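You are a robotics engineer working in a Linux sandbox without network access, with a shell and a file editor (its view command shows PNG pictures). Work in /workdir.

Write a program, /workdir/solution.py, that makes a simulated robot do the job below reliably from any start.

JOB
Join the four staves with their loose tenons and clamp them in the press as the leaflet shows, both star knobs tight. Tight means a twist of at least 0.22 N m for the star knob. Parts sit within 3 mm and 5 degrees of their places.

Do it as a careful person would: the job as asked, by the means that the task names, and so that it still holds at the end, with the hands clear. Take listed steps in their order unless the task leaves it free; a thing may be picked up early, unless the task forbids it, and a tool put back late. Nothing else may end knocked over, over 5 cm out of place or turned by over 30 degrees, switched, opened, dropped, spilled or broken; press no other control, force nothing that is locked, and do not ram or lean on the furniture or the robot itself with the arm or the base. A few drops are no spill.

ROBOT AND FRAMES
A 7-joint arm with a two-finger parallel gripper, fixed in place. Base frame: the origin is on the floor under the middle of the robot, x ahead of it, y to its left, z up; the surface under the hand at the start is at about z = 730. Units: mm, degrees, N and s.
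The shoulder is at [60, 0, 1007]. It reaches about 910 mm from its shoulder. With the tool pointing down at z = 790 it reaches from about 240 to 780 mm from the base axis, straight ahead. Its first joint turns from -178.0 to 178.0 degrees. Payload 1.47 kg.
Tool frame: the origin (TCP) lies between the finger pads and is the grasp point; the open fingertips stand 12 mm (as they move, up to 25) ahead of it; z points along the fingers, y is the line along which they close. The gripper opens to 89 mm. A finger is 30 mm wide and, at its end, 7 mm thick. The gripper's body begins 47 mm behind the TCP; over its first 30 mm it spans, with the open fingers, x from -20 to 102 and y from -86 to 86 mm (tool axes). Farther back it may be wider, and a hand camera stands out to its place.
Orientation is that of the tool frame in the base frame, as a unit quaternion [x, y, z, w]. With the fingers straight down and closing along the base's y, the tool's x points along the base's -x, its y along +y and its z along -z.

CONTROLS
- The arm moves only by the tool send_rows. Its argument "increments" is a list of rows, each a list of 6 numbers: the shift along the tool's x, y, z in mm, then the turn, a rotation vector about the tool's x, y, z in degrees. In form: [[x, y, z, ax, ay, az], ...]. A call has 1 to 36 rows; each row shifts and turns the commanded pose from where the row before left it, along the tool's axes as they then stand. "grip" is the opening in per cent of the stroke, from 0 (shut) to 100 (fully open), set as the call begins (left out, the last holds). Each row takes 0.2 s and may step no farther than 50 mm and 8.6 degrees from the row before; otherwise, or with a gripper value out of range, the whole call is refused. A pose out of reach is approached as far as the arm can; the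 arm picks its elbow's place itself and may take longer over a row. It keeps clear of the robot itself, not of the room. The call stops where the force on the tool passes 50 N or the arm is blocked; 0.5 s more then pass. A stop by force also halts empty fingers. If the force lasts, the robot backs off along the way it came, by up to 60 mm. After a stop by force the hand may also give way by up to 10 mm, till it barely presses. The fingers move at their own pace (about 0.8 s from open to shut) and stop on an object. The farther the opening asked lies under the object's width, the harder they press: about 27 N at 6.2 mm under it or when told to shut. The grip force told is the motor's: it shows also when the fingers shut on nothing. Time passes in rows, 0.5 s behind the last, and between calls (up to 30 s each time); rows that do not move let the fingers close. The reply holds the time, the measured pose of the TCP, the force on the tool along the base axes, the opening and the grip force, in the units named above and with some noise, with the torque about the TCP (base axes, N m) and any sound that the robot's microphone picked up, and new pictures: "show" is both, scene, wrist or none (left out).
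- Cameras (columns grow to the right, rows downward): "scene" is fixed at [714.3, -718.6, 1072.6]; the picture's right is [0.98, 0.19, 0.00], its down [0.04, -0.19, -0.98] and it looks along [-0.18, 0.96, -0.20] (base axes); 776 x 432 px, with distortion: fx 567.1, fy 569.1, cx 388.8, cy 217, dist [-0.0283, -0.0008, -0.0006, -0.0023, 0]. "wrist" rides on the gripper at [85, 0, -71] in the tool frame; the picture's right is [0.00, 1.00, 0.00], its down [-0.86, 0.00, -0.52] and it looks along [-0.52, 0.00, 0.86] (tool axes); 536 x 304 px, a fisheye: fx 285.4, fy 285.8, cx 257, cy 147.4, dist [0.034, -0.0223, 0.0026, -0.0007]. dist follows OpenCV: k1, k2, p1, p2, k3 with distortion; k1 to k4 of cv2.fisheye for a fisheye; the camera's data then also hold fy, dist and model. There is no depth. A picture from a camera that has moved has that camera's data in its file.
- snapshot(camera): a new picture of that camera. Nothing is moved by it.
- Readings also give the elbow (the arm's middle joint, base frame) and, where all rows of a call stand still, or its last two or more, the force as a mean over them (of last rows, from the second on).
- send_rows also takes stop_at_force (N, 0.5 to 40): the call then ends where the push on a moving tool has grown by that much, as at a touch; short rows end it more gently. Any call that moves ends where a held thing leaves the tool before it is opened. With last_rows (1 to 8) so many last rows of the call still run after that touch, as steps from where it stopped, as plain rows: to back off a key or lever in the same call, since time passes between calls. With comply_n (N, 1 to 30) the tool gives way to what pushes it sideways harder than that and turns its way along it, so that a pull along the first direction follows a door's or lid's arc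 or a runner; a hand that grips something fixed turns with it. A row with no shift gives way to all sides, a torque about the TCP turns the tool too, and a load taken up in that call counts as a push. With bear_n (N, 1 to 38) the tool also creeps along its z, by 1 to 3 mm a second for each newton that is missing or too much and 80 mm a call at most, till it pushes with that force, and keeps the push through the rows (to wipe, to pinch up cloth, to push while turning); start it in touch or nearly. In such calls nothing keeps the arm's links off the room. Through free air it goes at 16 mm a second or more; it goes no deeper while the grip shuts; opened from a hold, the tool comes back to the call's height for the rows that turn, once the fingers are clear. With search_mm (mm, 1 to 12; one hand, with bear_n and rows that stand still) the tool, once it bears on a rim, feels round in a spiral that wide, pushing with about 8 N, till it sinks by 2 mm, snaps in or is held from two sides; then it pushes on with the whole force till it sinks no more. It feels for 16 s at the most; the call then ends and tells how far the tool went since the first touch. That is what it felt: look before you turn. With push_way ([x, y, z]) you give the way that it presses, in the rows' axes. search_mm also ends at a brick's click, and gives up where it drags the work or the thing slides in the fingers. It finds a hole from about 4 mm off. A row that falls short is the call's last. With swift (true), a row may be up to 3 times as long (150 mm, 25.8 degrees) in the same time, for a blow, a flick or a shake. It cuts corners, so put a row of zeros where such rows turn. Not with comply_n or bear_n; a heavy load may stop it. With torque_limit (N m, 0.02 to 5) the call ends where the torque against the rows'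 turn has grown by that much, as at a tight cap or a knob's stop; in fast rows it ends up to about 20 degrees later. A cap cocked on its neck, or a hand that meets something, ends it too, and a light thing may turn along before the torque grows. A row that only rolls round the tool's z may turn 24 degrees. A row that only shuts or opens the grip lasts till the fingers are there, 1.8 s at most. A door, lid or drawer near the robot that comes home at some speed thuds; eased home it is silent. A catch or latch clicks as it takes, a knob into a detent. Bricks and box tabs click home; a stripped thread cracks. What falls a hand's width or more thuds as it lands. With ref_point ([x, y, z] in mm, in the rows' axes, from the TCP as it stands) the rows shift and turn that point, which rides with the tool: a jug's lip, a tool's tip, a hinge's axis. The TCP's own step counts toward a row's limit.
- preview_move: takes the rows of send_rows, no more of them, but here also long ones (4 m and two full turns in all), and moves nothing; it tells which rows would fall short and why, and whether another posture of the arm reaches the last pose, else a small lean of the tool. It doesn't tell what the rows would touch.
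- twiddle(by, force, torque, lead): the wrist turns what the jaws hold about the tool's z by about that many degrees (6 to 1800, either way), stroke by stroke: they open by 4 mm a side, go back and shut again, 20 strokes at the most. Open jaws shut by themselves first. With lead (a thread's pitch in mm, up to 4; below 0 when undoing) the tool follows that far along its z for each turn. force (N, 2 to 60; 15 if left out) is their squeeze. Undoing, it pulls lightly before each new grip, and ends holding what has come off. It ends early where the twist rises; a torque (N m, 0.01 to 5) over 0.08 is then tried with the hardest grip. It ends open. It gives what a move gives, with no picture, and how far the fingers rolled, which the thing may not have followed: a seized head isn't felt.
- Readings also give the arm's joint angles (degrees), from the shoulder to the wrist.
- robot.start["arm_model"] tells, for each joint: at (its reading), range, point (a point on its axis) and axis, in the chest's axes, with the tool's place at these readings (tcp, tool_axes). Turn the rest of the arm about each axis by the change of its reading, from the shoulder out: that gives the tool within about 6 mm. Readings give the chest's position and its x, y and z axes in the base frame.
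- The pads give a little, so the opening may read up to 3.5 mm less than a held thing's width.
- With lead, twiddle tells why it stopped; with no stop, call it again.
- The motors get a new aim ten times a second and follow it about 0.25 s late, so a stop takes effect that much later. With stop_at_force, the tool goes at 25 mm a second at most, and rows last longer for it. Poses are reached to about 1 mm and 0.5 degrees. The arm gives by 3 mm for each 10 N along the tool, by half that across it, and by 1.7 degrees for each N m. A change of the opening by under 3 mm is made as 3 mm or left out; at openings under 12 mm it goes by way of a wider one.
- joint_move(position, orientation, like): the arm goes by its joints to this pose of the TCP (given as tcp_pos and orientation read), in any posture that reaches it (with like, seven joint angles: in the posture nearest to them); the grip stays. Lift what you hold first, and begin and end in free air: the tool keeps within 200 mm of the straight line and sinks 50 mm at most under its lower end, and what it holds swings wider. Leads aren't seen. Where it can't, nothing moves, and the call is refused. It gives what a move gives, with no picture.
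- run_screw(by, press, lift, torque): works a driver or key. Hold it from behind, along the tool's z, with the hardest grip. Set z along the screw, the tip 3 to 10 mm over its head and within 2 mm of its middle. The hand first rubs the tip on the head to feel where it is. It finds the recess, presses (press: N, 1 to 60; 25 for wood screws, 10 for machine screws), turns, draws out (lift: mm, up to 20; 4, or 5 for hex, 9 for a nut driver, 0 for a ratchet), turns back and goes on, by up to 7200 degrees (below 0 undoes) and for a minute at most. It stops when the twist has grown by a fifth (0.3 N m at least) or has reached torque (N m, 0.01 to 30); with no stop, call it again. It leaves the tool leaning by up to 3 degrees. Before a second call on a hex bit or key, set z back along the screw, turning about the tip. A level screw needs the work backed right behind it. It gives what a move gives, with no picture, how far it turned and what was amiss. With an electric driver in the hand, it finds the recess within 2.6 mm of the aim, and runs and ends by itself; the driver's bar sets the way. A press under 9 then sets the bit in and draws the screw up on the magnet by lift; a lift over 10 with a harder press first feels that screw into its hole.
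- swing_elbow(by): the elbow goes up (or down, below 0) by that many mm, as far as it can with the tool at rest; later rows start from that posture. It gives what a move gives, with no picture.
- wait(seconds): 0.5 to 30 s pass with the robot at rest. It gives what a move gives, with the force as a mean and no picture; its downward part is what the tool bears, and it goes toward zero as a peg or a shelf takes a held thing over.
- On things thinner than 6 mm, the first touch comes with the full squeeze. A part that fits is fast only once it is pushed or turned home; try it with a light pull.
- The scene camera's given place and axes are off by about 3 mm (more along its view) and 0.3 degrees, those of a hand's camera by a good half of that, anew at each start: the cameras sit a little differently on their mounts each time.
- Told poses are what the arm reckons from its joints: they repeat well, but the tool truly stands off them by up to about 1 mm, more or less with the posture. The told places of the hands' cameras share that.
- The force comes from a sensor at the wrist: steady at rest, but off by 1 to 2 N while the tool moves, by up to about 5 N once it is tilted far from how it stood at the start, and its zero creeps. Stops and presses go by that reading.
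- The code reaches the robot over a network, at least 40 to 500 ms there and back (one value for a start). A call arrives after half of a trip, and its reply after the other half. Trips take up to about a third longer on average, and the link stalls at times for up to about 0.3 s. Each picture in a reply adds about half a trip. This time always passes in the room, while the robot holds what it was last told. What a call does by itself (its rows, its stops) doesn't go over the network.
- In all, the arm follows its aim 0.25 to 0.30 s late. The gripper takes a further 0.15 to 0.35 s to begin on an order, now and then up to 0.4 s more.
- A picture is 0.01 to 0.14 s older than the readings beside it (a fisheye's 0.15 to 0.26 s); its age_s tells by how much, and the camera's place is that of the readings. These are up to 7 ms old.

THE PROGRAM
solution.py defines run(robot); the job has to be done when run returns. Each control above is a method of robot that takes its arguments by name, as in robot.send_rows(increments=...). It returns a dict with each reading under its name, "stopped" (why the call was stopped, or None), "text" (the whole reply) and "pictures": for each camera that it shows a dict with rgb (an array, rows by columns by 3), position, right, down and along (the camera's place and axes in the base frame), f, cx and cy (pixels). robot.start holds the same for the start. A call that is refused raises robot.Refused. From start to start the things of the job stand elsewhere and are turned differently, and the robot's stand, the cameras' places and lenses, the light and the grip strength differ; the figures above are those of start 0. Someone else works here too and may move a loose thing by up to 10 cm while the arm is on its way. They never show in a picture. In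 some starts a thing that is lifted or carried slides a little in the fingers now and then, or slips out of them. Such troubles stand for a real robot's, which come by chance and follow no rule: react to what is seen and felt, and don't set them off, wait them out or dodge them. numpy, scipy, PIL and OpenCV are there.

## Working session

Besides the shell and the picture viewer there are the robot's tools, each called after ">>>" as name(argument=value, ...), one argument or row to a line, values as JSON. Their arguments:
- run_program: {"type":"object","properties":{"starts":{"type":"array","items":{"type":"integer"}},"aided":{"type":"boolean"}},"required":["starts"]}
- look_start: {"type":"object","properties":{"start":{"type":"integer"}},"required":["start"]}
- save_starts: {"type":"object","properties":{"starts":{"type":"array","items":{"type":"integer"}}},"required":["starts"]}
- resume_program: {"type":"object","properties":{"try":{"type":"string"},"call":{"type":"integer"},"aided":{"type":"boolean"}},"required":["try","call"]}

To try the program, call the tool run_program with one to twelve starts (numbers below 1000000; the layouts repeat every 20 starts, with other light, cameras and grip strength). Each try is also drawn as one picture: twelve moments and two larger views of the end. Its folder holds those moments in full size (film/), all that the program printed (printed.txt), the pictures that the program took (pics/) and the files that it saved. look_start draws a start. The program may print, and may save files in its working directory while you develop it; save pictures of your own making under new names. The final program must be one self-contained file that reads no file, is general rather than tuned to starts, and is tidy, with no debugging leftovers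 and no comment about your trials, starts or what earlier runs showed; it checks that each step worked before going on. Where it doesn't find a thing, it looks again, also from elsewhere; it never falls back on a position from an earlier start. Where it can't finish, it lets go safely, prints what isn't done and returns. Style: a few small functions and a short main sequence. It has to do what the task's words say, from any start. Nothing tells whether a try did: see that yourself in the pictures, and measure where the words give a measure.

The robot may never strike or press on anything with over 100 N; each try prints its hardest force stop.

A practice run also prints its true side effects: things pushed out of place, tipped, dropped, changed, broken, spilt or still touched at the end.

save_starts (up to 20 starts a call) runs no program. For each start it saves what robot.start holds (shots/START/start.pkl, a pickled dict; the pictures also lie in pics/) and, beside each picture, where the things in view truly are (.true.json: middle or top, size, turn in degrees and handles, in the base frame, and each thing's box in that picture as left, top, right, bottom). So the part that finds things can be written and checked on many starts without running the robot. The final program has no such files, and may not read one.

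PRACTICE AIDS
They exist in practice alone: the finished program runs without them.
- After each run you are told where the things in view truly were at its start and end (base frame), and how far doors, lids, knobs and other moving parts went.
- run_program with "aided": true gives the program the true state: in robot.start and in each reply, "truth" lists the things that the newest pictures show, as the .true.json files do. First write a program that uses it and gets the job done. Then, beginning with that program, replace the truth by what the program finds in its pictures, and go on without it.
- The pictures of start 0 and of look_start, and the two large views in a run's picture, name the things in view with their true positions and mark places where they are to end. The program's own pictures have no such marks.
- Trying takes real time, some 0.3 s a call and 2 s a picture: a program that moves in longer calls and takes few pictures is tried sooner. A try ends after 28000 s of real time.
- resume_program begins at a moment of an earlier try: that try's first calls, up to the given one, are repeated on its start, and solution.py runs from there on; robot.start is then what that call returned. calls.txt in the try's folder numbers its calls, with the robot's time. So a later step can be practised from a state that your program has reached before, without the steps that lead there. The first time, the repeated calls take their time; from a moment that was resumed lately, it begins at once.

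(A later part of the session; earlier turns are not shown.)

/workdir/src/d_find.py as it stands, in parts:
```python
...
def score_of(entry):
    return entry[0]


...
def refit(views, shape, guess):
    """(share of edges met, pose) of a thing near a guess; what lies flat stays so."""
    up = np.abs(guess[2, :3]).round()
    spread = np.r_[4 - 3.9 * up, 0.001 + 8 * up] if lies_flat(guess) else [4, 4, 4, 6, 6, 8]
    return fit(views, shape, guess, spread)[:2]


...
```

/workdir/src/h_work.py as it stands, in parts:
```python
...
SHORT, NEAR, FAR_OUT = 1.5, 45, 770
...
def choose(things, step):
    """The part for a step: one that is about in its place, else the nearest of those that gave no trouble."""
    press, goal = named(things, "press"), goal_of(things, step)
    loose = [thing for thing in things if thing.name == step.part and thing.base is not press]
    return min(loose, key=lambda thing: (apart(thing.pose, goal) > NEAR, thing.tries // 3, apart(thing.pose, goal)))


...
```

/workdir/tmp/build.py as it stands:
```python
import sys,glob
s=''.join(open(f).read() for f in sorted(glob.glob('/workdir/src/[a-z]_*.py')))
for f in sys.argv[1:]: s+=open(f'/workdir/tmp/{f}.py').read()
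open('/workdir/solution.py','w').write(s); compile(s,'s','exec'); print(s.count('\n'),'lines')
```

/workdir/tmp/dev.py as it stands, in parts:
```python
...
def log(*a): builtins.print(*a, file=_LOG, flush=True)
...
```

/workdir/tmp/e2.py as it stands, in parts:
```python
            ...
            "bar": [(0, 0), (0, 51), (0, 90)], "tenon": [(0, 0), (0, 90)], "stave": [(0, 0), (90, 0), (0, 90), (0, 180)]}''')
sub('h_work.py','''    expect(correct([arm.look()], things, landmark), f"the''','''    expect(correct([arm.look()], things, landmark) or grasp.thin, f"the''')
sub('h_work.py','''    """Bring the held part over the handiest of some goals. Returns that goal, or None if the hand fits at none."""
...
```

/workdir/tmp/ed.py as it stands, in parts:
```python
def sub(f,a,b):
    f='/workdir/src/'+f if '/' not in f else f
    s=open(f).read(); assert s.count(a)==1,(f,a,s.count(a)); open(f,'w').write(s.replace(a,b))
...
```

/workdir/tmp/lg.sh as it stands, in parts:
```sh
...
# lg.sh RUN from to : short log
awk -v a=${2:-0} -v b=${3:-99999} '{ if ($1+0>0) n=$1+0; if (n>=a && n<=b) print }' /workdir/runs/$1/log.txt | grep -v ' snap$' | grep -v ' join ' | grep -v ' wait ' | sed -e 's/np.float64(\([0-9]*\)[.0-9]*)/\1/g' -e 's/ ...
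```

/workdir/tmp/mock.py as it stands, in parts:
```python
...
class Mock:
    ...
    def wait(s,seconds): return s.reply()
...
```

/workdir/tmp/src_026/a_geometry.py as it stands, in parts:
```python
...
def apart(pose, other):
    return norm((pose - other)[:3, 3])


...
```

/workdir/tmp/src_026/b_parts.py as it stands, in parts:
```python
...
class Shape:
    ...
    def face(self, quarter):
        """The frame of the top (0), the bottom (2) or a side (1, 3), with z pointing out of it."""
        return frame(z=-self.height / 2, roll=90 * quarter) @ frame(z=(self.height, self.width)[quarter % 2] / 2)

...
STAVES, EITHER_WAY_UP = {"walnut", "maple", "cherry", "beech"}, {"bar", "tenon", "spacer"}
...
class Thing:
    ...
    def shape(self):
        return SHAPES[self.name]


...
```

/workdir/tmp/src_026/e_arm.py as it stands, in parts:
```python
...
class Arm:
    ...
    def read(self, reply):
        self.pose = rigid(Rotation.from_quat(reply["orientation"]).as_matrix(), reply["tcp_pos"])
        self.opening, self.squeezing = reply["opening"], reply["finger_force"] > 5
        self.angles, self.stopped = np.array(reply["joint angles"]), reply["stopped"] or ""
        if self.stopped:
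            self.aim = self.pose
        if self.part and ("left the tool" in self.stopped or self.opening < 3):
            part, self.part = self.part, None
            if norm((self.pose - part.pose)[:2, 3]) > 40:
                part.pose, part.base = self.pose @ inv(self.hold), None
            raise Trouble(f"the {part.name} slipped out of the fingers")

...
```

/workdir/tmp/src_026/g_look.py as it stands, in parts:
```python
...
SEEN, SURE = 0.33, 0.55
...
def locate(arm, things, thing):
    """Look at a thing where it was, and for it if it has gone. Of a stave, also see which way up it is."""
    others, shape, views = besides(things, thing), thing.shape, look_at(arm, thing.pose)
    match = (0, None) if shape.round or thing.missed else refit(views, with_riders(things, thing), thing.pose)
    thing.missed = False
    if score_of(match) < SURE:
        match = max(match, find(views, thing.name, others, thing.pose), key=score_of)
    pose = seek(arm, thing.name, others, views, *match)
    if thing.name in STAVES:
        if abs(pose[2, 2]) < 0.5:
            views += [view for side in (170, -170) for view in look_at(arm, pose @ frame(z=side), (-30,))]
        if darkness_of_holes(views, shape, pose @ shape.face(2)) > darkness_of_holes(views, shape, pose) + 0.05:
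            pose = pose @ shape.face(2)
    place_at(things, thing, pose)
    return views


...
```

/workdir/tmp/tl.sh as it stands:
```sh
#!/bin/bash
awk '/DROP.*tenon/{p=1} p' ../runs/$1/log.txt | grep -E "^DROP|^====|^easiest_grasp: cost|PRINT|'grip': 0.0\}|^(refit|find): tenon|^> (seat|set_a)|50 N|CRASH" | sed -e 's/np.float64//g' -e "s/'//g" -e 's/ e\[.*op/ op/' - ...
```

```bash
cd /workdir/tmp; cat > e3.py <<'E'
from ed import *
sub('g_look.py','''    thing.missed = False
    if score_of(match) < SURE:
''','''    thing.missed = False
    if SEEN < score_of(match) < SURE and thing.name in STAVES:
        match = max(match, refit(views, shape, match[1] @ shape.face(2)), key=score_of)
    if score_of(match) < SURE:
''')
sub('e_arm.py','''                part.pose, part.base = self.pose @ inv(self.hold), None
''','''                part.pose, part.base, part.missed = self.pose @ inv(self.hold), None, True
''')
sub('h_work.py','''    """The part for a step: one that is about in its place, else the nearest of those that gave no trouble."""''','''    """The part for a step: one about in its place, else a lost one, else the nearest; a stubborn one has to wait."""''')
sub('h_work.py','''(apart(thing.pose, goal) > NEAR, thing.tries // 3, apart(thing.pose, goal)))''','''(apart(thing.pose, goal) > NEAR, thing.tries // 3, not thing.missed, apart(thing.pose, goal)))''')
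E
python e3.py; cd ..; f(){ sed -n $2,$3p runs/026_start$1/log.txt | grep -v "wait\|snap$" | sed -e 's/ e\[[^]]*\]//' -e 's/ M\[[^]]*\]//' -e 's/mean force.*//' -e 's/np.float64//' -e 's/ J3.*J7 [-0-9.]*//' | cut -c1-150; }; f 443 345 384; echo ....; f 443 432 445;  echo; f 451 118 150
```

```text
  260 send8 {'stop_at_force': 5} t523 [370.7, -172.7, 783.4] F[0.2, -0.9, -0.1] op41.6 
  261 send9 {'stop_at_force': 2.5} t525 [370.9, -172.9, 771.2] F[-0.3, -0.8, 0.3] op41.6 
  262 send1 {'grip': 0.0} t527 [370.9, -172.9, 771.3] F[-0.2, -0.7, 0.6] op20.0  
  263 send4  t529 [371.3, -173.4, 791.7] F[-0.1, -0.8, -0.1] op20.0 
  264 send12  t532 [371.8, -173.7, 1060.9] F[0.0, -0.7, 0.0] op20.0 
DROP carry tenon 0.59
  265 join  t534 [451.0, 42.4, 1061.2] F[0.1, -1.0, 0.1] op18.8 
  266 send3  t535 [451.5, 42.5, 1061.4] F[0.0, -0.8, 0.1] op18.8 
  267 send7 {'grip': 36.85393258426966} t537 [455.1, 46.7, 1101.8] F[0.1, -0.8, 0.1] op32.8  heard: thud
  268 send1 {'grip': 0.0} t539 [455.1, 46.6, 1101.7] F[0.1, -0.9, -0.1] op0.0  
PRINT the tenon slipped out of the fingers
  269 send1 {'grip': 15.730337078651685} t540 [455.1, 46.6, 1101.7] F[0.3, -0.7, -0.1] op14.0  
> locate block @call 269
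  270 join  t542 [546.9, -65.8, 1054.1] F[-0.3, -0.4, 0.6] op14.0 
  273 join  t545 [508.0, -199.9, 1054.0] F[0.2, -0.4, 0.9] op14.0 
refit: block met 0.87 [ 539.7 -104.4  758.1] y-90.0 t0.0 moved [-0.3  0.4  0.  -0.2] T[540.0, -105.0, 749.0] y-90.0 t0 d(local)[ 0.5  0.3 -0.6] (0.0s)
easiest_grasp: None (9.2s)
easiest_grasp: cost 0.0 face [0. 0. 1.] lean 0 at [-0.   0.  12.5] open 28 (0.2s)
  276 join  t557 [563.5, -103.6, 1050.5] F[-0.2, 0.2, 0.5] op14.0 
  277 send8 {'grip': (31.46067415730337)} t560 [563.7, -104.9, 878.2] F[-0.5, -0.7, 0.1] op28.0 
refit: block met 0.86 [ 539.3 -104.9  758.1] y-89.9 t0.0 moved [ 0.4 -0.4  0.   0.2] T[540.0, -105.0, 749.0] y-90.0 t0 d(local)[ 0.1  0.7 -0.6] (0.0s)
  280 send4  t562 [563.5, -105.0, 818.6] F[-0.1, -0.6, 0.5] op28.0  
  281 send7 {'stop_at_force': 8} t564 [563.4, -105.2, 788.6] F[-0.4, -0.5, 0.7] op28.0 
  282 send1 {'grip': 0.0} t566 [563.4, -105.3, 788.7] F[-0.4, -0.4, 0.4] op6.0  
  283 send4  t567 [563.7, -105.4, 808.8] F[-0.2, -0.5, 0.2] op6.0 
  284 send8  t570 [563.4, -105.6, 1068.0] F[-0.3, -0.6, 0.3] op6.0 
> set_aside  @call 284
  285 join  t573 [380.5, -190.3, 1067.6] F[0.1, -0.4, 0.3] op6.0 
  286 send9  t575 [380.7, -189.2, 843.2] F[-0.3, -0.4, 0.4] op6.0 
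  287 send15 {'stop_at_force': 5} t579 [380.5, -190.0, 789.1] F[-0.3, -0.3, 0.6] op6.0 
  288 send9 {'stop_at_force': 2.5} t580 [380.8, -190.1, 783.6] F[-0.5, -0.4, 1.1] op6.0 stopped in row 5: the force on the tool changed by as much as 
  289 send1 {'grip': 22.471910112359552} t582 [380.7, -190.1, 783.6] F[-0.5, -0.6, 0.8] op20.0  
  290 send5  t583 [380.8, -189.7, 869.0] F[-0.2, -0.2, 0.7] op20.0 
  291 send8  t586 [380.1, -188.4, 1050.4] F[-0.2, -0.4, 0.5] op20.0 
....
> locate tenon @call 324
  325 join  t660 [556.3, 127.0, 1054.2] F[-0.6, -0.5, 0.6] op33.6 
  328 join  t662 [571.8, -12.2, 1054.3] F[-0.6, -0.3, 0.7] op33.6 
refit: tenon met 0.20 [560.   88.8 756.1] y48.0 t90.0 moved [-2.1  0.  -3.7  0. ] T[542.0, 101.0, 785.0] y-93.0 t90 d(local)[-3.  28.9 -6.5] (0.0s)
find: tenon met 0.43 [562.4  92.1 756.1] y59.7 t90.0 T[542.0, 101.0, 785.0] y-93.0 t90 d(local)[-2.6 28.9 -7.2] (0.2s)
  331 join  t666 [553.9, 130.1, 1054.4] F[-0.7, -0.2, 0.8] op33.6 
  334 join  t669 [570.2, -7.3, 1054.7] F[-0.5, 0.0, 0.8] op33.6 

  88 send9 {'stop_at_force': 2.5} t161 [505.4, -21.8, 827.4] F[-0.5, -0.1, -0.2] op18.0 stopped in row 5: the force on the tool changed by as much as 
touch: 12.2 off [ 0.2 -0.2  0.1] (0.0s)
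  89 send3 {'bear_n': 10, 'search_mm': 4} t166 [504.4, -22.2, 818.6] F[-0.5, 0.4, 2.8] op18.0 stopped in row 3: it sank and bears again, or is held fr
  90 send4 {'stop_at_force': 5} t167 [504.4, -22.1, 818.5] F[-0.2, 0.4, 0.5] op18.0 stopped in row 3: the force on the tool changed by as much as was 
  91 send4 {'stop_at_force': 5} t168 [504.4, -22.0, 818.5] F[-1.4, 0.8, 0.9] op18.0 stopped in row 3: the force on the tool changed by as much as was 
  92 send3 {'bear_n': 10, 'search_mm': 4} t185 [503.9, -26.1, 817.4] F[-0.2, -1.4, 4.7] op19.2  
  93 send3 {'stop_at_force': 5} t186 [503.9, -25.9, 817.4] F[-0.2, -0.7, -0.1] op18.4 stopped in row 3: the force on the tool changed by as much as wa
  94 send3 {'bear_n': 10, 'search_mm': 4} t203 [504.8, -19.8, 816.1] F[-12.3, 6.9, 9.8] op18.4  
  95 send1 {'grip': 36.40449438202247} t205 [504.6, -20.1, 816.1] F[-0.5, 0.6, -0.5] op32.4  
  96 send5  t207 [507.6, -22.0, 898.5] F[-0.6, 0.2, -0.7] op32.4 
  97 send2  t208 [504.5, -18.0, 900.7] F[-0.4, 0.3, -0.4] op32.4 
  100 send8  t211 [504.1, -18.1, 1051.5] F[-0.2, 0.4, -0.2] op32.4 
refit: walnut met 0.55 [505.3 -60.6 812. ] y-90.5 t0.0 moved [ 0.2  0.1 -0.  -0.4] T[505.0, -64.0, 798.0] y90.0 t3 d(local)[ 3.4 -0.3  7. ] (0.0s)
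PRINT the walnut does not sit in its place
  101 join  t216 [504.0, 69.1, 1054.4] F[-0.1, 0.7, 0.6] op32.4 
  104 join  t220 [451.9, -220.3, 1053.6] F[0.0, 1.1, 0.1] op32.4 
refit: press met 0.67 [504.7 -59.7 782. ] y-90.1 t0.0 moved [-0.7 -0.5  0.  -0. ] T[505.0, -60.0, 854.0] y-90.0 t0 d(local)[ 0.3  0.3 93. ] (0.0s)
  107 join  t222 [510.1, -17.7, 1054.0] F[0.1, 1.5, 0.0] op32.4 
  110 join  t225 [480.9, -156.7, 1053.9] F[-0.4, 0.8, 0.2] op32.4 
refit: walnut met 0.49 [504.8 -63.4 812. ] y-90.3 t0.0 moved [ 3.7  0.1 -0.  -0.2] T[505.0, -64.0, 798.0] y90.0 t3 d(local)[0.6 0.2 7. ] (0.0s)
> locate walnut @call 112
  113 join  t228 [508.1, -24.4, 1053.9] F[-0.3, 0.9, 0.1] op32.4 
```

```bash
cd /workdir; python tmp/build.py dev; cd tmp; timeout 550 python mock.py 103 2>&1 | tail -5; cp -r ../src src_027
```

```text
1385 lines
unreachable [ 463.1  -14.7 1068.4]
   maple t0 lean 0 cost 4 w18.0 1.4s
   spacer t0 lean 10 cost 10 w24.0 3.1s
   spacer t0 lean 45 cost 11 w24.0 4.3s
452 calls [np.float64(975.5), np.float64(975.3)]
```

>>> run_program(
  starts=[460,461,462,463,464,465,466,467,468,469,470,471],
  aided=true,
)

```text
start 460: the program ran to its end; ended at 1560 s after 743 calls; force stops 0; side effects: none; picture: runs/027_start460/film.png
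truly, at the start (base frame, mm): walnut stave middle [271.0, 561.0, 761.0], turned 146.0 degrees; loose tenon middle [687.0, 114.0, 760.0], turned -45.0 degrees; loose tenon middle [722.0, 78.0, 760.0], turned -45.0 degrees; maple stave middle [97.0, 400.0, 757.0], turned -45.0 degrees; loose tenon middle [757.0, 43.0, 760.0], turned -45.0 degrees; loose tenon middle [721.0, 148.0, 760.0], turned -45.0 degrees; cherry stave middle [300.0, 619.0, 758.0], turned 138.0 degrees; loose tenon middle [756.0, 112.0, 760.0], turned -45.0 degrees; loose tenon middle [791.0, 77.0, 760.0], turned -45.0 degrees; beech stave middle [226.0, 441.0, 759.0], turned -54.0 degrees; clamp bar middle [396.0, 170.0, 751.0], turned -45.0 degrees; nylon spacer middle [390.0, 103.0, 745.0], turned 164.0 degrees; nylon spacer middle [659.0, -1.0, 745.0], turned -55.0 degrees; star knob middle [593.0, 77.0, 752.0], turned -168.0 degrees; star knob middle [899.0, 182.0, 741.0], turned 128.0 degrees
truly, at the end (base frame, mm): walnut stave middle [505.0, 279.0, 791.0], turned 135.0 degrees; maple stave middle [506.0, 279.0, 829.0], turned -45.0 degrees; cherry stave middle [506.0, 278.0, 864.0], turned 135.0 degrees; beech stave middle [505.0, 278.0, 901.0], turned 135.0 degrees; clamp bar middle [506.0, 279.0, 931.0], turned -45.0 degrees; nylon spacer middle [407.0, 377.0, 947.0], turned 100.0 degrees; nylon spacer middle [603.0, 182.0, 947.0], turned -102.0 degrees; star knob middle [603.0, 182.0, 963.0], turned 28.0 degrees; star knob middle [408.0, 377.0, 963.0], turned 158.0 degrees; panel press middle [505.0, 279.0, 854.0], turned -45.0 degrees; tenon block middle [739.0, 95.0, 749.0], turned -45.0 degrees; striped board parts board middle [470.0, 244.0, 735.0], turned -45.0 degrees

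start 461: the program ran to its end; ended at 1493 s after 760 calls; force stops 0; side effects: none; picture: runs/027_start461/film.png
truly, at the start (base frame, mm): walnut stave middle [467.0, 426.0, 761.0], turned -93.0 degrees; loose tenon middle [466.0, -205.0, 760.0], turned -90.0 degrees; loose tenon middle [466.0, -255.0, 760.0], turned -90.0 degrees; maple stave middle [224.0, 341.0, 747.0], turned 90.0 degrees; loose tenon middle [466.0, -305.0, 760.0], turned -90.0 degrees; loose tenon middle [514.0, -205.0, 760.0], turned -90.0 degrees; cherry stave middle [545.0, 409.0, 758.0], turned 97.0 degrees; loose tenon middle [514.0, -255.0, 760.0], turned -90.0 degrees; loose tenon middle [514.0, -305.0, 760.0], turned -90.0 degrees; beech stave middle [354.0, 442.0, 759.0], turned 135.0 degrees; clamp bar middle [291.0, 121.0, 751.0], turned 90.0 degrees; nylon spacer middle [304.0, -147.0, 745.0], turned 39.0 degrees; nylon spacer middle [662.0, -67.0, 735.0], turned 155.0 degrees; star knob middle [563.0, -371.0, 752.0], turned -100.0 degrees; star knob middle [318.0, -243.0, 752.0], turned 26.0 degrees
truly, at the end (base frame, mm): walnut stave middle [455.0, 40.0, 791.0], turned 90.0 degrees; maple stave middle [454.0, 39.0, 829.0], turned 90.0 degrees; cherry stave middle [454.0, 40.0, 864.0], turned 90.0 degrees; beech stave middle [453.0, 39.0, 901.0], turned 90.0 degrees; clamp bar middle [455.0, 40.0, 931.0], turned 90.0 degrees; nylon spacer middle [455.0, -98.0, 947.0], turned -21.0 degrees; nylon spacer middle [455.0, 179.0, 947.0], turned 98.0 degrees; star knob middle [455.0, -98.0, 963.0], turned 101.0 degrees; star knob middle [455.0, 178.0, 963.0], turned -156.0 degrees; panel press middle [455.0, 40.0, 854.0], turned -90.0 degrees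; tenon block middle [490.0, -255.0, 749.0], turned -90.0 degrees; striped board parts board middle [405.0, 40.0, 735.0], turned -90.0 degrees

start 462: the program ran to its end; ended at 1192 s after 697 calls; force stops 0; side effects: none; picture: runs/027_start462/film.png
truly, at the start (base frame, mm): walnut stave middle [244.0, 520.0, 761.0], turned -45.0 degrees; loose tenon middle [651.0, 149.0, 760.0], turned -45.0 degrees; loose tenon middle [687.0, 114.0, 760.0], turned -45.0 degrees; maple stave middle [97.0, 409.0, 757.0], turned -27.0 degrees; loose tenon middle [722.0, 78.0, 760.0], turned -45.0 degrees; loose tenon middle [685.0, 183.0, 760.0], turned -45.0 degrees; cherry stave middle [297.0, 573.0, 758.0], turned -45.0 degrees; loose tenon middle [721.0, 148.0, 760.0], turned -45.0 degrees; loose tenon middle [756.0, 112.0, 760.0], turned -45.0 degrees; beech stave middle [169.0, 510.0, 759.0], turned 127.0 degrees; clamp bar middle [361.0, 205.0, 751.0], turned -45.0 degrees; nylon spacer middle [629.0, 315.0, 745.0], turned -167.0 degrees; nylon spacer middle [688.0, -4.0, 745.0], turned -45.0 degrees; star knob middle [800.0, 48.0, 752.0], turned -103.0 degrees; star knob middle [631.0, -116.0, 752.0], turned 83.0 degrees
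truly, at the end (base frame, mm): walnut stave middle [469.0, 315.0, 791.0], turned -45.0 degrees; maple stave middle [468.0, 315.0, 829.0], turned -45.0 degrees; cherry stave middle [468.0, 315.0, 864.0], turned -45.0 degrees; beech stave middle [468.0, 314.0, 901.0], turned -45.0 degrees; clamp bar middle [470.0, 315.0, 931.0], turned -45.0 degrees; nylon spacer middle [372.0, 412.0, 947.0], turned 118.0 degrees; nylon spacer middle [567.0, 218.0, 947.0], turned -87.0 degrees; star knob middle [372.0, 412.0, 963.0], turned 25.0 degrees; star knob middle [568.0, 217.0, 963.0], turned -46.0 degrees; panel press middle [470.0, 315.0, 854.0], turned -45.0 degrees; tenon block middle [704.0, 131.0, 749.0], turned -45.0 degrees; striped board parts board middle [435.0, 279.0, 735.0], turned -45.0 degrees

start 463: the program ran to its end; ended at 1406 s after 802 calls; force stops 0; side effects: none; picture: runs/027_start463/film.png
truly, at the start (base frame, mm): walnut stave middle [456.0, 529.0, 761.0], turned 90.0 degrees; loose tenon middle [516.0, -55.0, 760.0], turned -90.0 degrees; loose tenon middle [516.0, -105.0, 760.0], turned -90.0 degrees; maple stave middle [480.0, 387.0, 757.0], turned 1.0 degrees; loose tenon middle [516.0, -155.0, 760.0], turned -90.0 degrees; loose tenon middle [564.0, -55.0, 760.0], turned -90.0 degrees; cherry stave middle [560.0, 531.0, 758.0], turned 101.0 degrees; loose tenon middle [564.0, -105.0, 760.0], turned -90.0 degrees; loose tenon middle [564.0, -155.0, 760.0], turned -90.0 degrees; beech stave middle [304.0, 488.0, 759.0], turned 88.0 degrees; clamp bar middle [350.0, 190.0, 751.0], turned -90.0 degrees; nylon spacer middle [277.0, -3.0, 735.0], turned -45.0 degrees; nylon spacer middle [788.0, -37.0, 735.0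], turned -16.0 degrees; star knob middle [445.0, -20.0, 752.0], turned 3.0 degrees; star knob middle [277.0, 89.0, 744.0], turned -140.0 degrees; striped board parts board middle [455.0, 190.0, 735.0], turned -90.0 degrees
truly, at the end (base frame, mm): walnut stave middle [505.0, 191.0, 791.0], turned 90.0 degrees; maple stave middle [505.0, 191.0, 829.0], turned -90.0 degrees; cherry stave middle [505.0, 192.0, 864.0], turned 90.0 degrees; beech stave middle [505.0, 192.0, 901.0], turned -90.0 degrees; clamp bar middle [504.0, 191.0, 931.0], turned -90.0 degrees; nylon spacer middle [504.0, 328.0, 947.0], turned -132.0 degrees; nylon spacer middle [505.0, 53.0, 947.0], turned -101.0 degrees; star knob middle [505.0, 52.0, 963.0], turned -171.0 degrees; star knob middle [504.0, 328.0, 963.0], turned 139.0 degrees; panel press middle [505.0, 190.0, 854.0], turned -90.0 degrees; tenon block middle [540.0, -105.0, 749.0], turned -90.0 degrees; striped board parts board middle [455.0, 190.0, 735.0], turned -90.0 degrees

start 464: the program ran to its end; ended at 1299 s after 671 calls; force stops 0; side effects: none; picture: runs/027_start464/film.png
truly, at the start (base frame, mm): walnut stave middle [279.0, 555.0, 761.0], turned -45.0 degrees; loose tenon middle [687.0, 185.0, 760.0], turned -45.0 degrees; loose tenon middle [722.0, 149.0, 760.0], turned -45.0 degrees; maple stave middle [130.0, 447.0, 757.0], turned 121.0 degrees; loose tenon middle [757.0, 114.0, 760.0], turned -45.0 degrees; loose tenon middle [721.0, 218.0, 760.0], turned -45.0 degrees; cherry stave middle [332.0, 608.0, 758.0], turned -45.0 degrees; loose tenon middle [756.0, 183.0, 760.0], turned -45.0 degrees; loose tenon middle [791.0, 148.0, 760.0], turned -45.0 degrees; beech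 stave middle [197.0, 531.0, 759.0], turned -31.0 degrees; clamp bar middle [396.0, 240.0, 751.0], turned -45.0 degrees; nylon spacer middle [542.0, 49.0, 745.0], turned 35.0 degrees; nylon spacer middle [721.0, -18.0, 745.0], turned -66.0 degrees; star knob middle [734.0, 49.0, 752.0], turned 7.0 degrees; star knob middle [402.0, 136.0, 742.0], turned -157.0 degrees; striped board parts board middle [470.0, 315.0, 735.0], turned -45.0 degrees
truly, at the end (base frame, mm): walnut stave middle [505.0, 350.0, 791.0], turned -45.0 degrees; maple stave middle [505.0, 350.0, 829.0], turned -45.0 degrees; cherry stave middle [505.0, 350.0, 864.0], turned -45.0 degrees; beech stave middle [505.0, 350.0, 901.0], turned -45.0 degrees; clamp bar middle [505.0, 350.0, 931.0], turned -45.0 degrees; nylon spacer middle [408.0, 447.0, 947.0], turned -16.0 degrees; nylon spacer middle [604.0, 253.0, 947.0], turned -107.0 degrees; star knob middle [603.0, 253.0, 963.0], turned -109.0 degrees; star knob middle [408.0, 448.0, 963.0], turned -80.0 degrees; panel press middle [506.0, 350.0, 854.0], turned -45.0 degrees; tenon block middle [739.0, 166.0, 749.0], turned -45.0 degrees; striped board parts board middle [470.0, 315.0, 735.0], turned -45.0 degrees

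start 465: the program ran to its end; ended at 1716 s after 883 calls; force stops 0; side effects: none; picture: runs/027_start465/film.png
truly, at the start (base frame, mm): walnut stave middle [552.0, 370.0, 761.0], turned 88.0 degrees; loose tenon middle [466.0, -205.0, 760.0], turned -90.0 degrees; loose tenon middle [466.0, -255.0, 760.0], turned -90.0 degrees; maple stave middle [249.0, 371.0, 757.0], turned -83.0 degrees; loose tenon middle [466.0, -305.0, 760.0], turned -90.0 degrees; loose tenon middle [514.0, -205.0, 760.0], turned -90.0 degrees; cherry stave middle [423.0, 408.0, 758.0], turned -78.0 degrees; loose tenon middle [514.0, -255.0, 760.0], turned -90.0 degrees; loose tenon middle [514.0, -305.0, 760.0], turned -90.0 degrees; beech stave middle [365.0, 345.0, 759.0], turned -90.0 degrees; clamp bar middle [293.0, -8.0, 751.0], turned 102.0 degrees; nylon spacer middle [417.0, -279.0, 745.0], turned -161.0 degrees; nylon spacer middle [676.0, -286.0, 735.0], turned -124.0 degrees; star knob middle [322.0, -361.0, 752.0], turned -67.0 degrees; star knob middle [268.0, -219.0, 752.0], turned 117.0 degrees; panel press middle [455.0, 40.0, 854.0], turned -90.0 degrees
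truly, at the end (base frame, mm): walnut stave middle [455.0, 40.0, 791.0], turned -90.0 degrees; maple stave middle [455.0, 41.0, 829.0], turned -91.0 degrees; cherry stave middle [454.0, 41.0, 864.0], turned -91.0 degrees; loose tenon middle [342.0, -95.0, 743.0], turned -154.0 degrees; beech stave middle [455.0, 41.0, 901.0], turned 89.0 degrees; clamp bar middle [454.0, 41.0, 931.0], turned 90.0 degrees; nylon spacer middle [455.0, 178.0, 947.0], turned 145.0 degrees; nylon spacer middle [454.0, -97.0, 947.0], turned 172.0 degrees; star knob middle [454.0, -98.0, 963.0], turned 164.0 degrees; star knob middle [455.0, 178.0, 963.0], turned -107.0 degrees; panel press middle [455.0, 40.0, 854.0], turned -90.0 degrees; tenon block middle [490.0, -255.0, 749.0], turned -90.0 degrees; striped board parts board middle [405.0, 40.0, 735.0], turned -90.0 degrees

start 466: the program ran to its end; ended at 1191 s after 691 calls; force stops 0; side effects: none; picture: runs/027_start466/film.png
truly, at the start (base frame, mm): walnut stave middle [490.0, 245.0, 761.0], turned -90.0 degrees; loose tenon middle [516.0, -305.0, 760.0], turned -90.0 degrees; loose tenon middle [516.0, -355.0, 760.0], turned -90.0 degrees; maple stave middle [308.0, 259.0, 757.0], turned 103.0 degrees; loose tenon middle [516.0, -405.0, 760.0], turned -90.0 degrees; loose tenon middle [564.0, -305.0, 760.0], turned -90.0 degrees; cherry stave middle [555.0, 301.0, 758.0], turned 84.0 degrees; loose tenon middle [564.0, -355.0, 760.0], turned -90.0 degrees; loose tenon middle [564.0, -405.0, 760.0], turned -90.0 degrees; beech stave middle [415.0, 245.0, 759.0], turned -90.0 degrees; clamp bar middle [350.0, -60.0, 751.0], turned -90.0 degrees; nylon spacer middle [275.0, -159.0, 735.0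], turned -102.0 degrees; nylon spacer middle [708.0, -344.0, 735.0], turned 31.0 degrees; star knob middle [395.0, -263.0, 752.0], turned -179.0 degrees; star knob middle [428.0, -348.0, 752.0], turned -55.0 degrees; tenon block middle [540.0, -355.0, 749.0], turned -90.0 degrees
truly, at the end (base frame, mm): walnut stave middle [505.0, -60.0, 791.0], turned -90.0 degrees; maple stave middle [505.0, -61.0, 829.0], turned 90.0 degrees; cherry stave middle [505.0, -61.0, 864.0], turned -90.0 degrees; beech stave middle [505.0, -62.0, 901.0], turned -90.0 degrees; clamp bar middle [505.0, -60.0, 931.0], turned -90.0 degrees; nylon spacer middle [505.0, 78.0, 947.0], turned -156.0 degrees; nylon spacer middle [505.0, -198.0, 947.0], turned -30.0 degrees; star knob middle [506.0, 78.0, 963.0], turned -45.0 degrees; star knob middle [505.0, -198.0, 963.0], turned 158.0 degrees; panel press middle [505.0, -60.0, 854.0], turned -90.0 degrees; tenon block middle [540.0, -355.0, 749.0], turned -90.0 degrees; striped board parts board middle [455.0, -60.0, 735.0], turned -90.0 degrees

start 467: the program ran to its end; ended at 1304 s after 712 calls; force stops 0; side effects: none; picture: runs/027_start467/film.png
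truly, at the start (base frame, mm): walnut stave middle [256.0, 236.0, 761.0], turned 91.0 degrees; loose tenon middle [466.0, -105.0, 760.0], turned -90.0 degrees; loose tenon middle [466.0, -155.0, 760.0], turned -90.0 degrees; maple stave middle [308.0, 456.0, 757.0], turned 97.0 degrees; loose tenon middle [466.0, -205.0, 760.0], turned -90.0 degrees; loose tenon middle [514.0, -105.0, 760.0], turned -90.0 degrees; cherry stave middle [533.0, 451.0, 758.0], turned -94.0 degrees; loose tenon middle [514.0, -155.0, 760.0], turned -90.0 degrees; loose tenon middle [514.0, -205.0, 760.0], turned -90.0 degrees; beech stave middle [401.0, 520.0, 759.0], turned 116.0 degrees; clamp bar middle [315.0, 86.0, 751.0], turned 95.0 degrees; nylon spacer middle [404.0, -130.0, 745.0], turned 116.0 degrees; nylon spacer middle [687.0, 15.0, 735.0], turned 111.0 degrees; star knob middle [333.0, -217.0, 752.0], turned 39.0 degrees; star knob middle [226.0, -85.0, 744.0], turned 89.0 degrees; tenon block middle [490.0, -155.0, 749.0], turned -90.0 degrees
truly, at the end (base frame, mm): walnut stave middle [455.0, 140.0, 791.0], turned 90.0 degrees; maple stave middle [455.0, 140.0, 829.0], turned 90.0 degrees; cherry stave middle [454.0, 141.0, 864.0], turned 90.0 degrees; beech stave middle [454.0, 141.0, 901.0], turned 90.0 degrees; clamp bar middle [455.0, 141.0, 931.0], turned 90.0 degrees; nylon spacer middle [455.0, 2.0, 947.0], turned 48.0 degrees; nylon spacer middle [455.0, 279.0, 947.0], turned 18.0 degrees; star knob middle [455.0, 2.0, 963.0], turned -101.0 degrees; star knob middle [455.0, 278.0, 963.0], turned 9.0 degrees; panel press middle [455.0, 140.0, 854.0], turned -90.0 degrees; tenon block middle [490.0, -155.0, 749.0], turned -90.0 degrees; striped board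 parts board middle [405.0, 140.0, 735.0], turned -90.0 degrees

start 468: the program ran to its end; ended at 2348 s after 1357 calls; force stops 0; side effects: none; picture: runs/027_start468/film.png
truly, at the start (base frame, mm): walnut stave middle [244.0, 520.0, 761.0], turned -45.0 degrees; loose tenon middle [651.0, 149.0, 760.0], turned -45.0 degrees; loose tenon middle [687.0, 114.0, 760.0], turned -45.0 degrees; maple stave middle [138.0, 414.0, 757.0], turned -45.0 degrees; loose tenon middle [722.0, 78.0, 760.0], turned -45.0 degrees; loose tenon middle [685.0, 183.0, 760.0], turned -45.0 degrees; cherry stave middle [224.0, 614.0, 758.0], turned -51.0 degrees; loose tenon middle [721.0, 148.0, 760.0], turned -45.0 degrees; loose tenon middle [756.0, 112.0, 760.0], turned -45.0 degrees; beech stave middle [207.0, 456.0, 759.0], turned -33.0 degrees; clamp bar middle [361.0, 205.0, 751.0], turned -45.0 degrees; nylon spacer middle [627.0, 374.0, 735.0], turned 2.0 degrees; nylon spacer middle [665.0, -78.0, 745.0], turned 153.0 degrees; star knob middle [571.0, 122.0, 752.0], turned -106.0 degrees; star knob middle [566.0, 25.0, 752.0], turned 72.0 degrees; panel press middle [470.0, 315.0, 854.0], turned -45.0 degrees
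truly, at the end (base frame, mm): walnut stave middle [470.0, 315.0, 791.0], turned -45.0 degrees; maple stave middle [470.0, 314.0, 829.0], turned -45.0 degrees; cherry stave middle [470.0, 314.0, 864.0], turned 135.0 degrees; loose tenon middle [608.0, 240.0, 755.0], turned 124.0 degrees; loose tenon middle [414.0, 370.0, 882.0], turned -45.0 degrees; beech stave middle [271.0, 389.0, 749.0], turned 101.0 degrees; clamp bar middle [364.0, 195.0, 762.0], turned 135.0 degrees; nylon spacer middle [627.0, 374.0, 735.0], turned 2.0 degrees; nylon spacer middle [665.0, -78.0, 745.0], turned 153.0 degrees; star knob middle [571.0, 122.0, 752.0], turned -106.0 degrees; star knob middle [566.0, 25.0, 752.0], turned 72.0 degrees; striped board leaflet middle [452.0, 670.0, 863.0], turned -46.0 degrees; panel press middle [470.0, 315.0, 854.0], turned -45.0 degrees; striped board parts board middle [435.0, 279.0, 735.0], turned -45.0 degrees

start 469: the program ran to its end; ended at 1351 s after 667 calls; force stops 0; side effects: none; picture: runs/027_start469/film.png
truly, at the start (base frame, mm): walnut stave middle [438.0, 576.0, 761.0], turned -43.0 degrees; loose tenon middle [687.0, 185.0, 760.0], turned -45.0 degrees; loose tenon middle [722.0, 149.0, 760.0], turned -45.0 degrees; maple stave middle [173.0, 449.0, 757.0], turned -45.0 degrees; loose tenon middle [757.0, 114.0, 760.0], turned -45.0 degrees; loose tenon middle [721.0, 218.0, 760.0], turned -45.0 degrees; cherry stave middle [325.0, 561.0, 758.0], turned 164.0 degrees; loose tenon middle [756.0, 183.0, 760.0], turned -45.0 degrees; loose tenon middle [791.0, 148.0, 760.0], turned -45.0 degrees; beech stave middle [205.0, 361.0, 759.0], turned 138.0 degrees; clamp bar middle [396.0, 240.0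, 751.0], turned -45.0 degrees; nylon spacer middle [653.0, 73.0, 745.0], turned -42.0 degrees; nylon spacer middle [659.0, -31.0, 745.0], turned -104.0 degrees; star knob middle [311.0, 249.0, 752.0], turned 126.0 degrees; star knob middle [750.0, 33.0, 752.0], turned 39.0 degrees; panel press middle [506.0, 350.0, 854.0], turned -45.0 degrees
truly, at the end (base frame, mm): walnut stave middle [505.0, 350.0, 791.0], turned -45.0 degrees; maple stave middle [505.0, 350.0, 829.0], turned -45.0 degrees; cherry stave middle [505.0, 350.0, 864.0], turned 135.0 degrees; beech stave middle [504.0, 350.0, 901.0], turned 135.0 degrees; clamp bar middle [505.0, 350.0, 931.0], turned -45.0 degrees; nylon spacer middle [407.0, 447.0, 947.0], turned -96.0 degrees; nylon spacer middle [603.0, 253.0, 947.0], turned -147.0 degrees; star knob middle [407.0, 447.0, 963.0], turned -140.0 degrees; star knob middle [603.0, 252.0, 963.0], turned -117.0 degrees; panel press middle [505.0, 350.0, 854.0], turned -45.0 degrees; tenon block middle [739.0, 166.0, 749.0], turned -45.0 degrees; striped board parts board middle [470.0, 315.0, 735.0], turned -45.0 degrees

start 470: the program ran to its end; ended at 1282 s after 740 calls; force stops 0; side effects: none; picture: runs/027_start470/film.png
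truly, at the start (base frame, mm): walnut stave middle [455.0, 224.0, 761.0], turned -90.0 degrees; loose tenon middle [516.0, -405.0, 760.0], turned -90.0 degrees; loose tenon middle [516.0, -455.0, 760.0], turned -90.0 degrees; maple stave middle [608.0, 20.0, 757.0], turned -93.0 degrees; loose tenon middle [516.0, -505.0, 760.0], turned -90.0 degrees; loose tenon middle [564.0, -405.0, 760.0], turned -90.0 degrees; cherry stave middle [565.0, 145.0, 758.0], turned -90.0 degrees; loose tenon middle [564.0, -455.0, 760.0], turned -90.0 degrees; loose tenon middle [564.0, -505.0, 760.0], turned -90.0 degrees; beech stave middle [415.0, 145.0, 759.0], turned -90.0 degrees; clamp bar middle [350.0, -160.0, 751.0], turned -90.0 degrees; nylon spacer middle [283.0, -257.0, 741.0], turned -136.0 degrees; nylon spacer middle [393.0, -522.0, 745.0], turned -162.0 degrees; star knob middle [338.0, -476.0, 752.0], turned 35.0 degrees; star knob middle [684.0, -491.0, 741.0], turned 57.0 degrees
truly, at the end (base frame, mm): walnut stave middle [505.0, -160.0, 791.0], turned -90.0 degrees; maple stave middle [504.0, -160.0, 829.0], turned 90.0 degrees; cherry stave middle [504.0, -160.0, 864.0], turned -90.0 degrees; beech stave middle [504.0, -159.0, 901.0], turned -90.0 degrees; clamp bar middle [504.0, -159.0, 931.0], turned -90.0 degrees; nylon spacer middle [505.0, -22.0, 947.0], turned 171.0 degrees; nylon spacer middle [505.0, -298.0, 947.0], turned 165.0 degrees; star knob middle [505.0, -298.0, 964.0], turned -60.0 degrees; star knob middle [505.0, -22.0, 963.0], turned 49.0 degrees; panel press middle [505.0, -160.0, 854.0], turned -90.0 degrees; tenon block middle [540.0, -455.0, 749.0], turned -90.0 degrees; striped board parts board middle [455.0, -160.0, 735.0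], turned -90.0 degrees
truly, parts that move: light switch rocker turns from -7 (shut) to 7 (open) degrees: 7 at the start, 7 to 7 on the way, 7 at the end

start 471: the program ran to its end; ended at 1270 s after 725 calls; force stops 0; side effects: none; picture: runs/027_start471/film.png
truly, at the start (base frame, mm): walnut stave middle [467.0, 227.0, 761.0], turned -93.0 degrees; loose tenon middle [516.0, -305.0, 760.0], turned -90.0 degrees; loose tenon middle [516.0, -355.0, 760.0], turned -90.0 degrees; maple stave middle [315.0, 275.0, 757.0], turned -90.0 degrees; loose tenon middle [516.0, -405.0, 760.0], turned -90.0 degrees; loose tenon middle [564.0, -305.0, 760.0], turned -90.0 degrees; cherry stave middle [565.0, 245.0, 758.0], turned -90.0 degrees; loose tenon middle [564.0, -355.0, 760.0], turned -90.0 degrees; loose tenon middle [564.0, -405.0, 760.0], turned -90.0 degrees; beech stave middle [405.0, 333.0, 759.0], turned -81.0 degrees; clamp bar middle [312.0, -288.0, 751.0], turned 102.0 degrees; nylon spacer middle [443.0, -249.0, 745.0], turned 71.0 degrees; nylon spacer middle [463.0, -293.0, 745.0], turned -91.0 degrees; star knob middle [421.0, -458.0, 752.0], turned -60.0 degrees; star knob middle [731.0, -464.0, 741.0], turned 92.0 degrees
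truly, at the end (base frame, mm): walnut stave middle [505.0, -60.0, 791.0], turned 90.0 degrees; maple stave middle [504.0, -61.0, 829.0], turned -90.0 degrees; cherry stave middle [504.0, -60.0, 864.0], turned -90.0 degrees; beech stave middle [504.0, -60.0, 901.0], turned -90.0 degrees; clamp bar middle [506.0, -59.0, 931.0], turned 90.0 degrees; nylon spacer middle [505.0, 78.0, 947.0], turned 15.0 degrees; nylon spacer middle [505.0, -197.0, 947.0], turned -147.0 degrees; star knob middle [505.0, -198.0, 963.0], turned -159.0 degrees; star knob middle [505.0, 78.0, 963.0], turned 149.0 degrees; panel press middle [505.0, -60.0, 854.0], turned -90.0 degrees; tenon block middle [540.0, -355.0, 749.0], turned -90.0 degrees; striped board parts board middle [455.0, -60.0, 735.0], turned -90.0 degrees
```

```bash
cd /workdir; for s in 460 461 462 463 464 466 467 469 470 471; do echo "$s: $(grep PRINT runs/027_start$s/log.txt | cut -c7-60 | tr '\n' ';')"; done; for s in 465 468; do echo "== $s"; grep -n "PRINT\|====" runs/027_start$s/log.txt | grep -v "not done" | sed -e 's/Step(part=//' -e 's/landmark=//' | cut -c1-100; done
```

```text
460: the knob is not where it was seen;the knob is not where it was seen;the knob is not where it was seen;the knob is not where it was seen;the fingers did not close on the knob properly;the knob is not where it was seen;the knob is not where it was seen;the fingers did not close on the knob properly;not done: tighten knob;
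461: the knob is not where it was seen;the knob is not where it was seen;the knob is not where it was seen;the knob is not where it was seen;the knob is not where it was seen;the fingers did not close on the knob properly;the knob is not where it was seen;the knob is not where it was seen;not done: tighten knob;
462: 
463: the beech slipped out of the fingers;the knob slipped out of the fingers;
464: 
466: 
467: 
469: 
470: the fingers did not close on the spacer properly;
471: the fingers did not close on the spacer properly;
== 465
1:==== survey () @call 0
68:==== assemble ('walnut', 'press', x=0, z=30, depth=12),) @call 53
133:==== assemble ('tenon', 'walnut', x=-70, z=15, depth=15),) @call 100
176:==== assemble ('tenon', 'walnut', x=70, z=15, depth=15),) @call 132
219:==== assemble ('maple', 'press', x=0, z=64, depth=15),) @call 164
262:==== assemble ('tenon', 'maple', x=-45, z=15, depth=15),) @call 196
305:==== assemble ('tenon', 'maple', x=45, z=15, depth=15),) @call 228
348:==== assemble ('cherry', 'press', x=0, z=100, depth=15),) @call 260
368:PRINT the cherry slipped out of the fingers
412:==== assemble ('tenon', 'cherry', x=-80, z=15, depth=15),) @call 308
455:==== assemble ('tenon', 'cherry', x=80, z=15, depth=15),) @call 340
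498:==== assemble ('beech', 'press', x=0, z=138, depth=15),) @call 372
542:PRINT the beech did not go all the way in
546:PRINT the beech slipped out of the fingers
721:PRINT the beech found no way in
787:==== draw_near () @call 580
788:==== assemble ('bar', 'press', x=0, z=160, depth=47),) @call 580
830:==== assemble ('spacer', 'press', x=-138, z=170, depth=25),) @call 611
872:==== assemble ('spacer', 'press', x=138, z=170, depth=25),) @call 642
914:==== assemble ('knob', 'press', x=-138, z=201, depth=7.5),) @call 673
955:==== assemble ('knob', 'press', x=138, z=201, depth=7.5),) @call 703
1002:==== run_down ('knob', 'press', x=138, z=201, depth=7.5),) @call 737
1049:==== tighten ('knob', 'press', x=-138, z=201, depth=7.5),) @call 781
1110:==== tighten ('knob', 'press', x=138, z=201, depth=7.5),) @call 839
1131:==== tighten ('knob', 'press', x=-138, z=201, depth=7.5),) @call 857
1147:==== tighten ('knob', 'press', x=138, z=201, depth=7.5),) @call 870
== 468
1:==== survey () @call 0
62:==== assemble ('walnut', 'press', x=0, z=30, depth=12),) @call 47
125:==== assemble ('tenon', 'walnut', x=-70, z=15, depth=15),) @call 92
168:==== assemble ('tenon', 'walnut', x=70, z=15, depth=15),) @call 124
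214:==== assemble ('maple', 'press', x=0, z=64, depth=15),) @call 158
257:==== assemble ('tenon', 'maple', x=-45, z=15, depth=15),) @call 190
300:==== assemble ('tenon', 'maple', x=45, z=15, depth=15),) @call 222
321:PRINT the tenon slipped out of the fingers
408:PRINT the tenon is nowhere to be seen
498:PRINT the hand cannot get at the tenon
542:==== assemble ('cherry', 'press', x=0, z=100, depth=15),) @call 428
585:==== assemble ('tenon', 'cherry', x=-80, z=15, depth=15),) @call 460
628:==== assemble ('tenon', 'cherry', x=80, z=15, depth=15),) @call 492
726:PRINT the fingers did not close on the tenon properly
872:PRINT the tenon slipped out of the fingers
969:PRINT the fingers did not close on the tenon properly
1067:PRINT the hand was held up on its way
1172:PRINT the tenon slipped out of the fingers
1397:PRINT the bar is not where it was seen
1424:PRINT the tenon slipped out of the fingers
1637:PRINT the fingers did not close on the tenon properly
```

```bash
cd /workdir; cat > tmp/f.sh <<'E'
#!/bin/bash
sed -n $2,$3p /workdir/runs/$1/log.txt | grep -v "wait\|snap$" | sed -e 's/ e\[[^]]*\]//' -e 's/ M\[[^]]*\]//' -e 's/mean force.*//' -e 's/np.float64//' -e 's/ J3 [-0-9.]*//' -e "s/{'grip': (*\([0-9]*\)[.0-9]*)*}/g\1/" -e "s/{'stop_at_force': \([0-9.]*\)}/f\1/" -e 's/stopped in row \([0-9]*\): the force on the tool changed.*/STOP\1/' -e 's/ t[0-9]* \[/ [/' -e 's/ ([0-9.]*s)//' -e 's/\.0\([], ]\)/\1/g' -e 's/, / /g' -e 's/  */ /g' -e 's/\[ /[/g' | cut -c1-${4:-140}
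E
chmod +x tmp/f.sh; for s in 460 461; do grep -n "====" runs/027_start$s/log.txt | tail -5 | cut -c1-90;  grep -n "^refit: knob" runs/027_start$s/log.txt | tail -14 | cut -c1-150; done
```

```text
732:==== run_down (Step(part='knob', landmark='press', x=138, z=201, depth=7.5),) @call 54
789:==== tighten (Step(part='knob', landmark='press', x=-138, z=201, depth=7.5),) @call 59
840:==== tighten (Step(part='knob', landmark='press', x=138, z=201, depth=7.5),) @call 646
861:==== tighten (Step(part='knob', landmark='press', x=-138, z=201, depth=7.5),) @call 66
877:==== tighten (Step(part='knob', landmark='press', x=138, z=201, depth=7.5),) @call 677
705:refit: knob met 0.69 [593.6  77.4 763.5] y71.3 t0.0 moved [ 0.3  0.3 -0.   2. ] T[593.0, 77.0, 752.0] y-168.0 t0 d(local)[-0.5  0.4 -0. ] (0.0s)
731:refit: knob met 0.63 [602.8 181.5 983.5] y-45.6 t0.0 moved [-0.1  0.2 -0.  -0.5] T[603.0, 182.0, 971.0] y75.0 t0 d(local)[-0.2  0.4 -1. ] (0.0s)
741:refit: knob met 0.64 [603.1 181.7 983.5] y-45.2 t0.0 moved [-0.4  0.5 -0.  -0.1] T[603.0, 182.0, 971.0] y75.0 t0 d(local)[-0.3  0.2 -1. ] (0.0s)
798:refit: knob met 0.61 [407.6 376.4 983.5] y-45.9 t0.0 moved [ 0.1 -0.8 -0.  -0.9] T[408.0, 377.0, 971.0] y-45.0 t0 d(local)[-0.2  0.7 -1. ] (0.0s)
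849:refit: knob met 0.66 [603.2 181.8 976.8] y-104.4 t0.0 moved [ 0.2  0.1 -0.   1. ] T[603.0, 182.0, 964.0] y-105.0 t0 d(local)[-0.2 -0.2 -1.3] (0.0s
870:refit: knob met 0.55 [407.5 376.7 975.5] y116.0 t0.0 moved [ 1.1 -0.3 -0.  -1.2] T[408.0, 377.0, 963.0] y177.0 t0 d(local)[ 0.1 -0.6 -1. ] (0.0s)
886:refit: knob met 0.29 [603.1 181.7 975.9] y-114.2 t0.0 moved [ 0.6 -0.1  0.   2.9] T[603.0, 182.0, 963.0] y28.0 t0 d(local)[-0.2 -0.2 -1.4] (0.0s)
896:refit: knob met 0.32 [602.7 181.8 975.9] y-113.7 t0.0 moved [1.1 0.1 0.  3.4] T[603.0, 182.0, 963.0] y28.0 t0 d(local)[-0.3  0.2 -1.4] (0.0s)
906:refit: knob met 0.32 [603.2 181.7 975.9] y-116.0 t0.0 moved [ 0.4 -0.1  0.   1.2] T[603.0, 182.0, 963.0] y28.0 t0 d(local)[-0.2 -0.3 -1.4] (0.0s)
916:refit: knob met 0.31 [603.  181.7 975.9] y-114.3 t0.0 moved [ 1.  -0.2  0.   2.7] T[603.0, 182.0, 963.0] y28.0 t0 d(local)[-0.3 -0.1 -1.4] (0.0s)
926:refit: knob met 0.34 [603.  181.7 975.9] y-114.5 t0.0 moved [0.  0.1 0.  2.5] T[603.0, 182.0, 963.0] y28.0 t0 d(local)[-0.3 -0.2 -1.4] (0.0s)
941:refit: knob met 0.30 [603.2 182.  975.9] y-117.1 t0.0 moved [ 0.1 -0.1 -0.  -2.6] T[603.0, 182.0, 963.0] y28.0 t0 d(local)[ 0.1 -0.2 -1.4] (0.0s)
951:refit: knob met 0.32 [603.1 181.7 975.9] y-114.5 t0.0 moved [ 1.  -0.3  0.  -0.1] T[603.0, 182.0, 963.0] y28.0 t0 d(local)[-0.2 -0.2 -1.4] (0.0s)
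961:refit: knob met 0.35 [602.8 181.4 975.9] y-116.5 t0.0 moved [ 1.1 -0.2  0.  -2. ] T[603.0, 182.0, 963.0] y28.0 t0 d(local)[-0.6 -0.1 -1.4] (0.0s)
769:==== run_down (Step(part='knob', landmark='press', x=138, z=201, depth=7.5),) @call 56
816:==== tighten (Step(part='knob', landmark='press', x=-138, z=201, depth=7.5),) @call 61
877:==== tighten (Step(part='knob', landmark='press', x=138, z=201, depth=7.5),) @call 668
898:==== tighten (Step(part='knob', landmark='press', x=-138, z=201, depth=7.5),) @call 68
914:==== tighten (Step(part='knob', landmark='press', x=138, z=201, depth=7.5),) @call 699
739:refit: knob met 0.63 [ 562.9 -370.7  762.6] y19.9 t0.0 moved [ 0.   0.  -0.   0.6] T[563.0, -371.0, 752.0] y-100.0 t0 d(local)[-0.  -0.3  0.9] (0.
768:refit: knob met 0.50 [455.2 -97.8 982.5] y-86.7 t0.0 moved [-0.4  0.1 -0.   3.1] T[455.0, -98.0, 971.0] y151.0 t0 d(local)[ 0.2 -0.2 -0. ] (0.0s)
778:refit: knob met 0.53 [455.  -97.7 982.5] y-90.0 t0.0 moved [-0.8  0.5 -0.   0. ] T[455.0, -98.0, 971.0] y151.0 t0 d(local)[ 0.3  0.  -0. ] (0.0s)
825:refit: knob met 0.57 [454.8 178.  982.5] y-92.1 t0.0 moved [-0.5  0.1 -0.  -2.3] T[455.0, 178.0, 971.0] y-31.0 t0 d(local)[-0.   0.2 -0. ] (0.0s)
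886:refit: knob met 0.49 [454.8 -97.8 976. ] y149.6 t0.0 moved [ 0.6  0.5 -0.  -0.4] T[455.0, -98.0, 964.0] y30.0 t0 d(local)[-0.3  0.1 -0.5] (0.0s)
907:refit: knob met 0.53 [454.7 178.2 974.6] y150.3 t0.0 moved [ 0.4  0.9 -0.   1. ] T[455.0, 178.0, 963.0] y-150.0 t0 d(local)[-0.4 -0.  -0.1] (0.0s)
923:refit: knob met 0.32 [455.5 -98.2 974.9] y138.0 t0.0 moved [-1.  -0.7 -0.   1. ] T[455.0, -98.0, 963.0] y101.0 t0 d(local)[ 0.5  0.2 -0.4] (0.0s)
933:refit: knob met 0.31 [455.2 -97.8 974.9] y139.5 t0.0 moved [-0.1 -0.6 -0.   2.4] T[455.0, -98.0, 963.0] y101.0 t0 d(local)[ 0.   0.3 -0.4] (0.0s)
943:refit: knob met 0.30 [455.6 -98.2 974.9] y139.1 t0.0 moved [-1.2 -0.5 -0.   2.1] T[455.0, -98.0, 963.0] y101.0 t0 d(local)[ 0.6  0.2 -0.4] (0.0s)
953:refit: knob met 0.32 [455.1 -98.2 974.9] y138.9 t0.0 moved [-0.7  0.2  0.   1.9] T[455.0, -98.0, 963.0] y101.0 t0 d(local)[ 0.2 -0.1 -0.4] (0.0s)
963:refit: knob met 0.31 [455.3 -98.  974.9] y140.6 t0.0 moved [-0.4  0.3 -0.   3.5] T[455.0, -98.0, 963.0] y101.0 t0 d(local)[ 0.2  0.2 -0.4] (0.0s)
973:refit: knob met 0.33 [455.6 -97.9 974.9] y137.9 t0.0 moved [-1.   0.3 -0.   0.9] T[455.0, -98.0, 963.0] y101.0 t0 d(local)[ 0.4  0.4 -0.4] (0.0s)
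988:refit: knob met 0.33 [455.5 -97.8 974.9] y138.0 t0.0 moved [ 0.  -1.1 -0.   0.1] T[455.0, -98.0, 963.0] y101.0 t0 d(local)[ 0.2  0.5 -0.4] (0.0s)
998:refit: knob met 0.29 [455.3 -98.  974.9] y139.3 t0.0 moved [ 0.6 -0.7 -0.   1.4] T[455.0, -98.0, 963.0] y101.0 t0 d(local)[ 0.2  0.1 -0.4] (0.0s)
```

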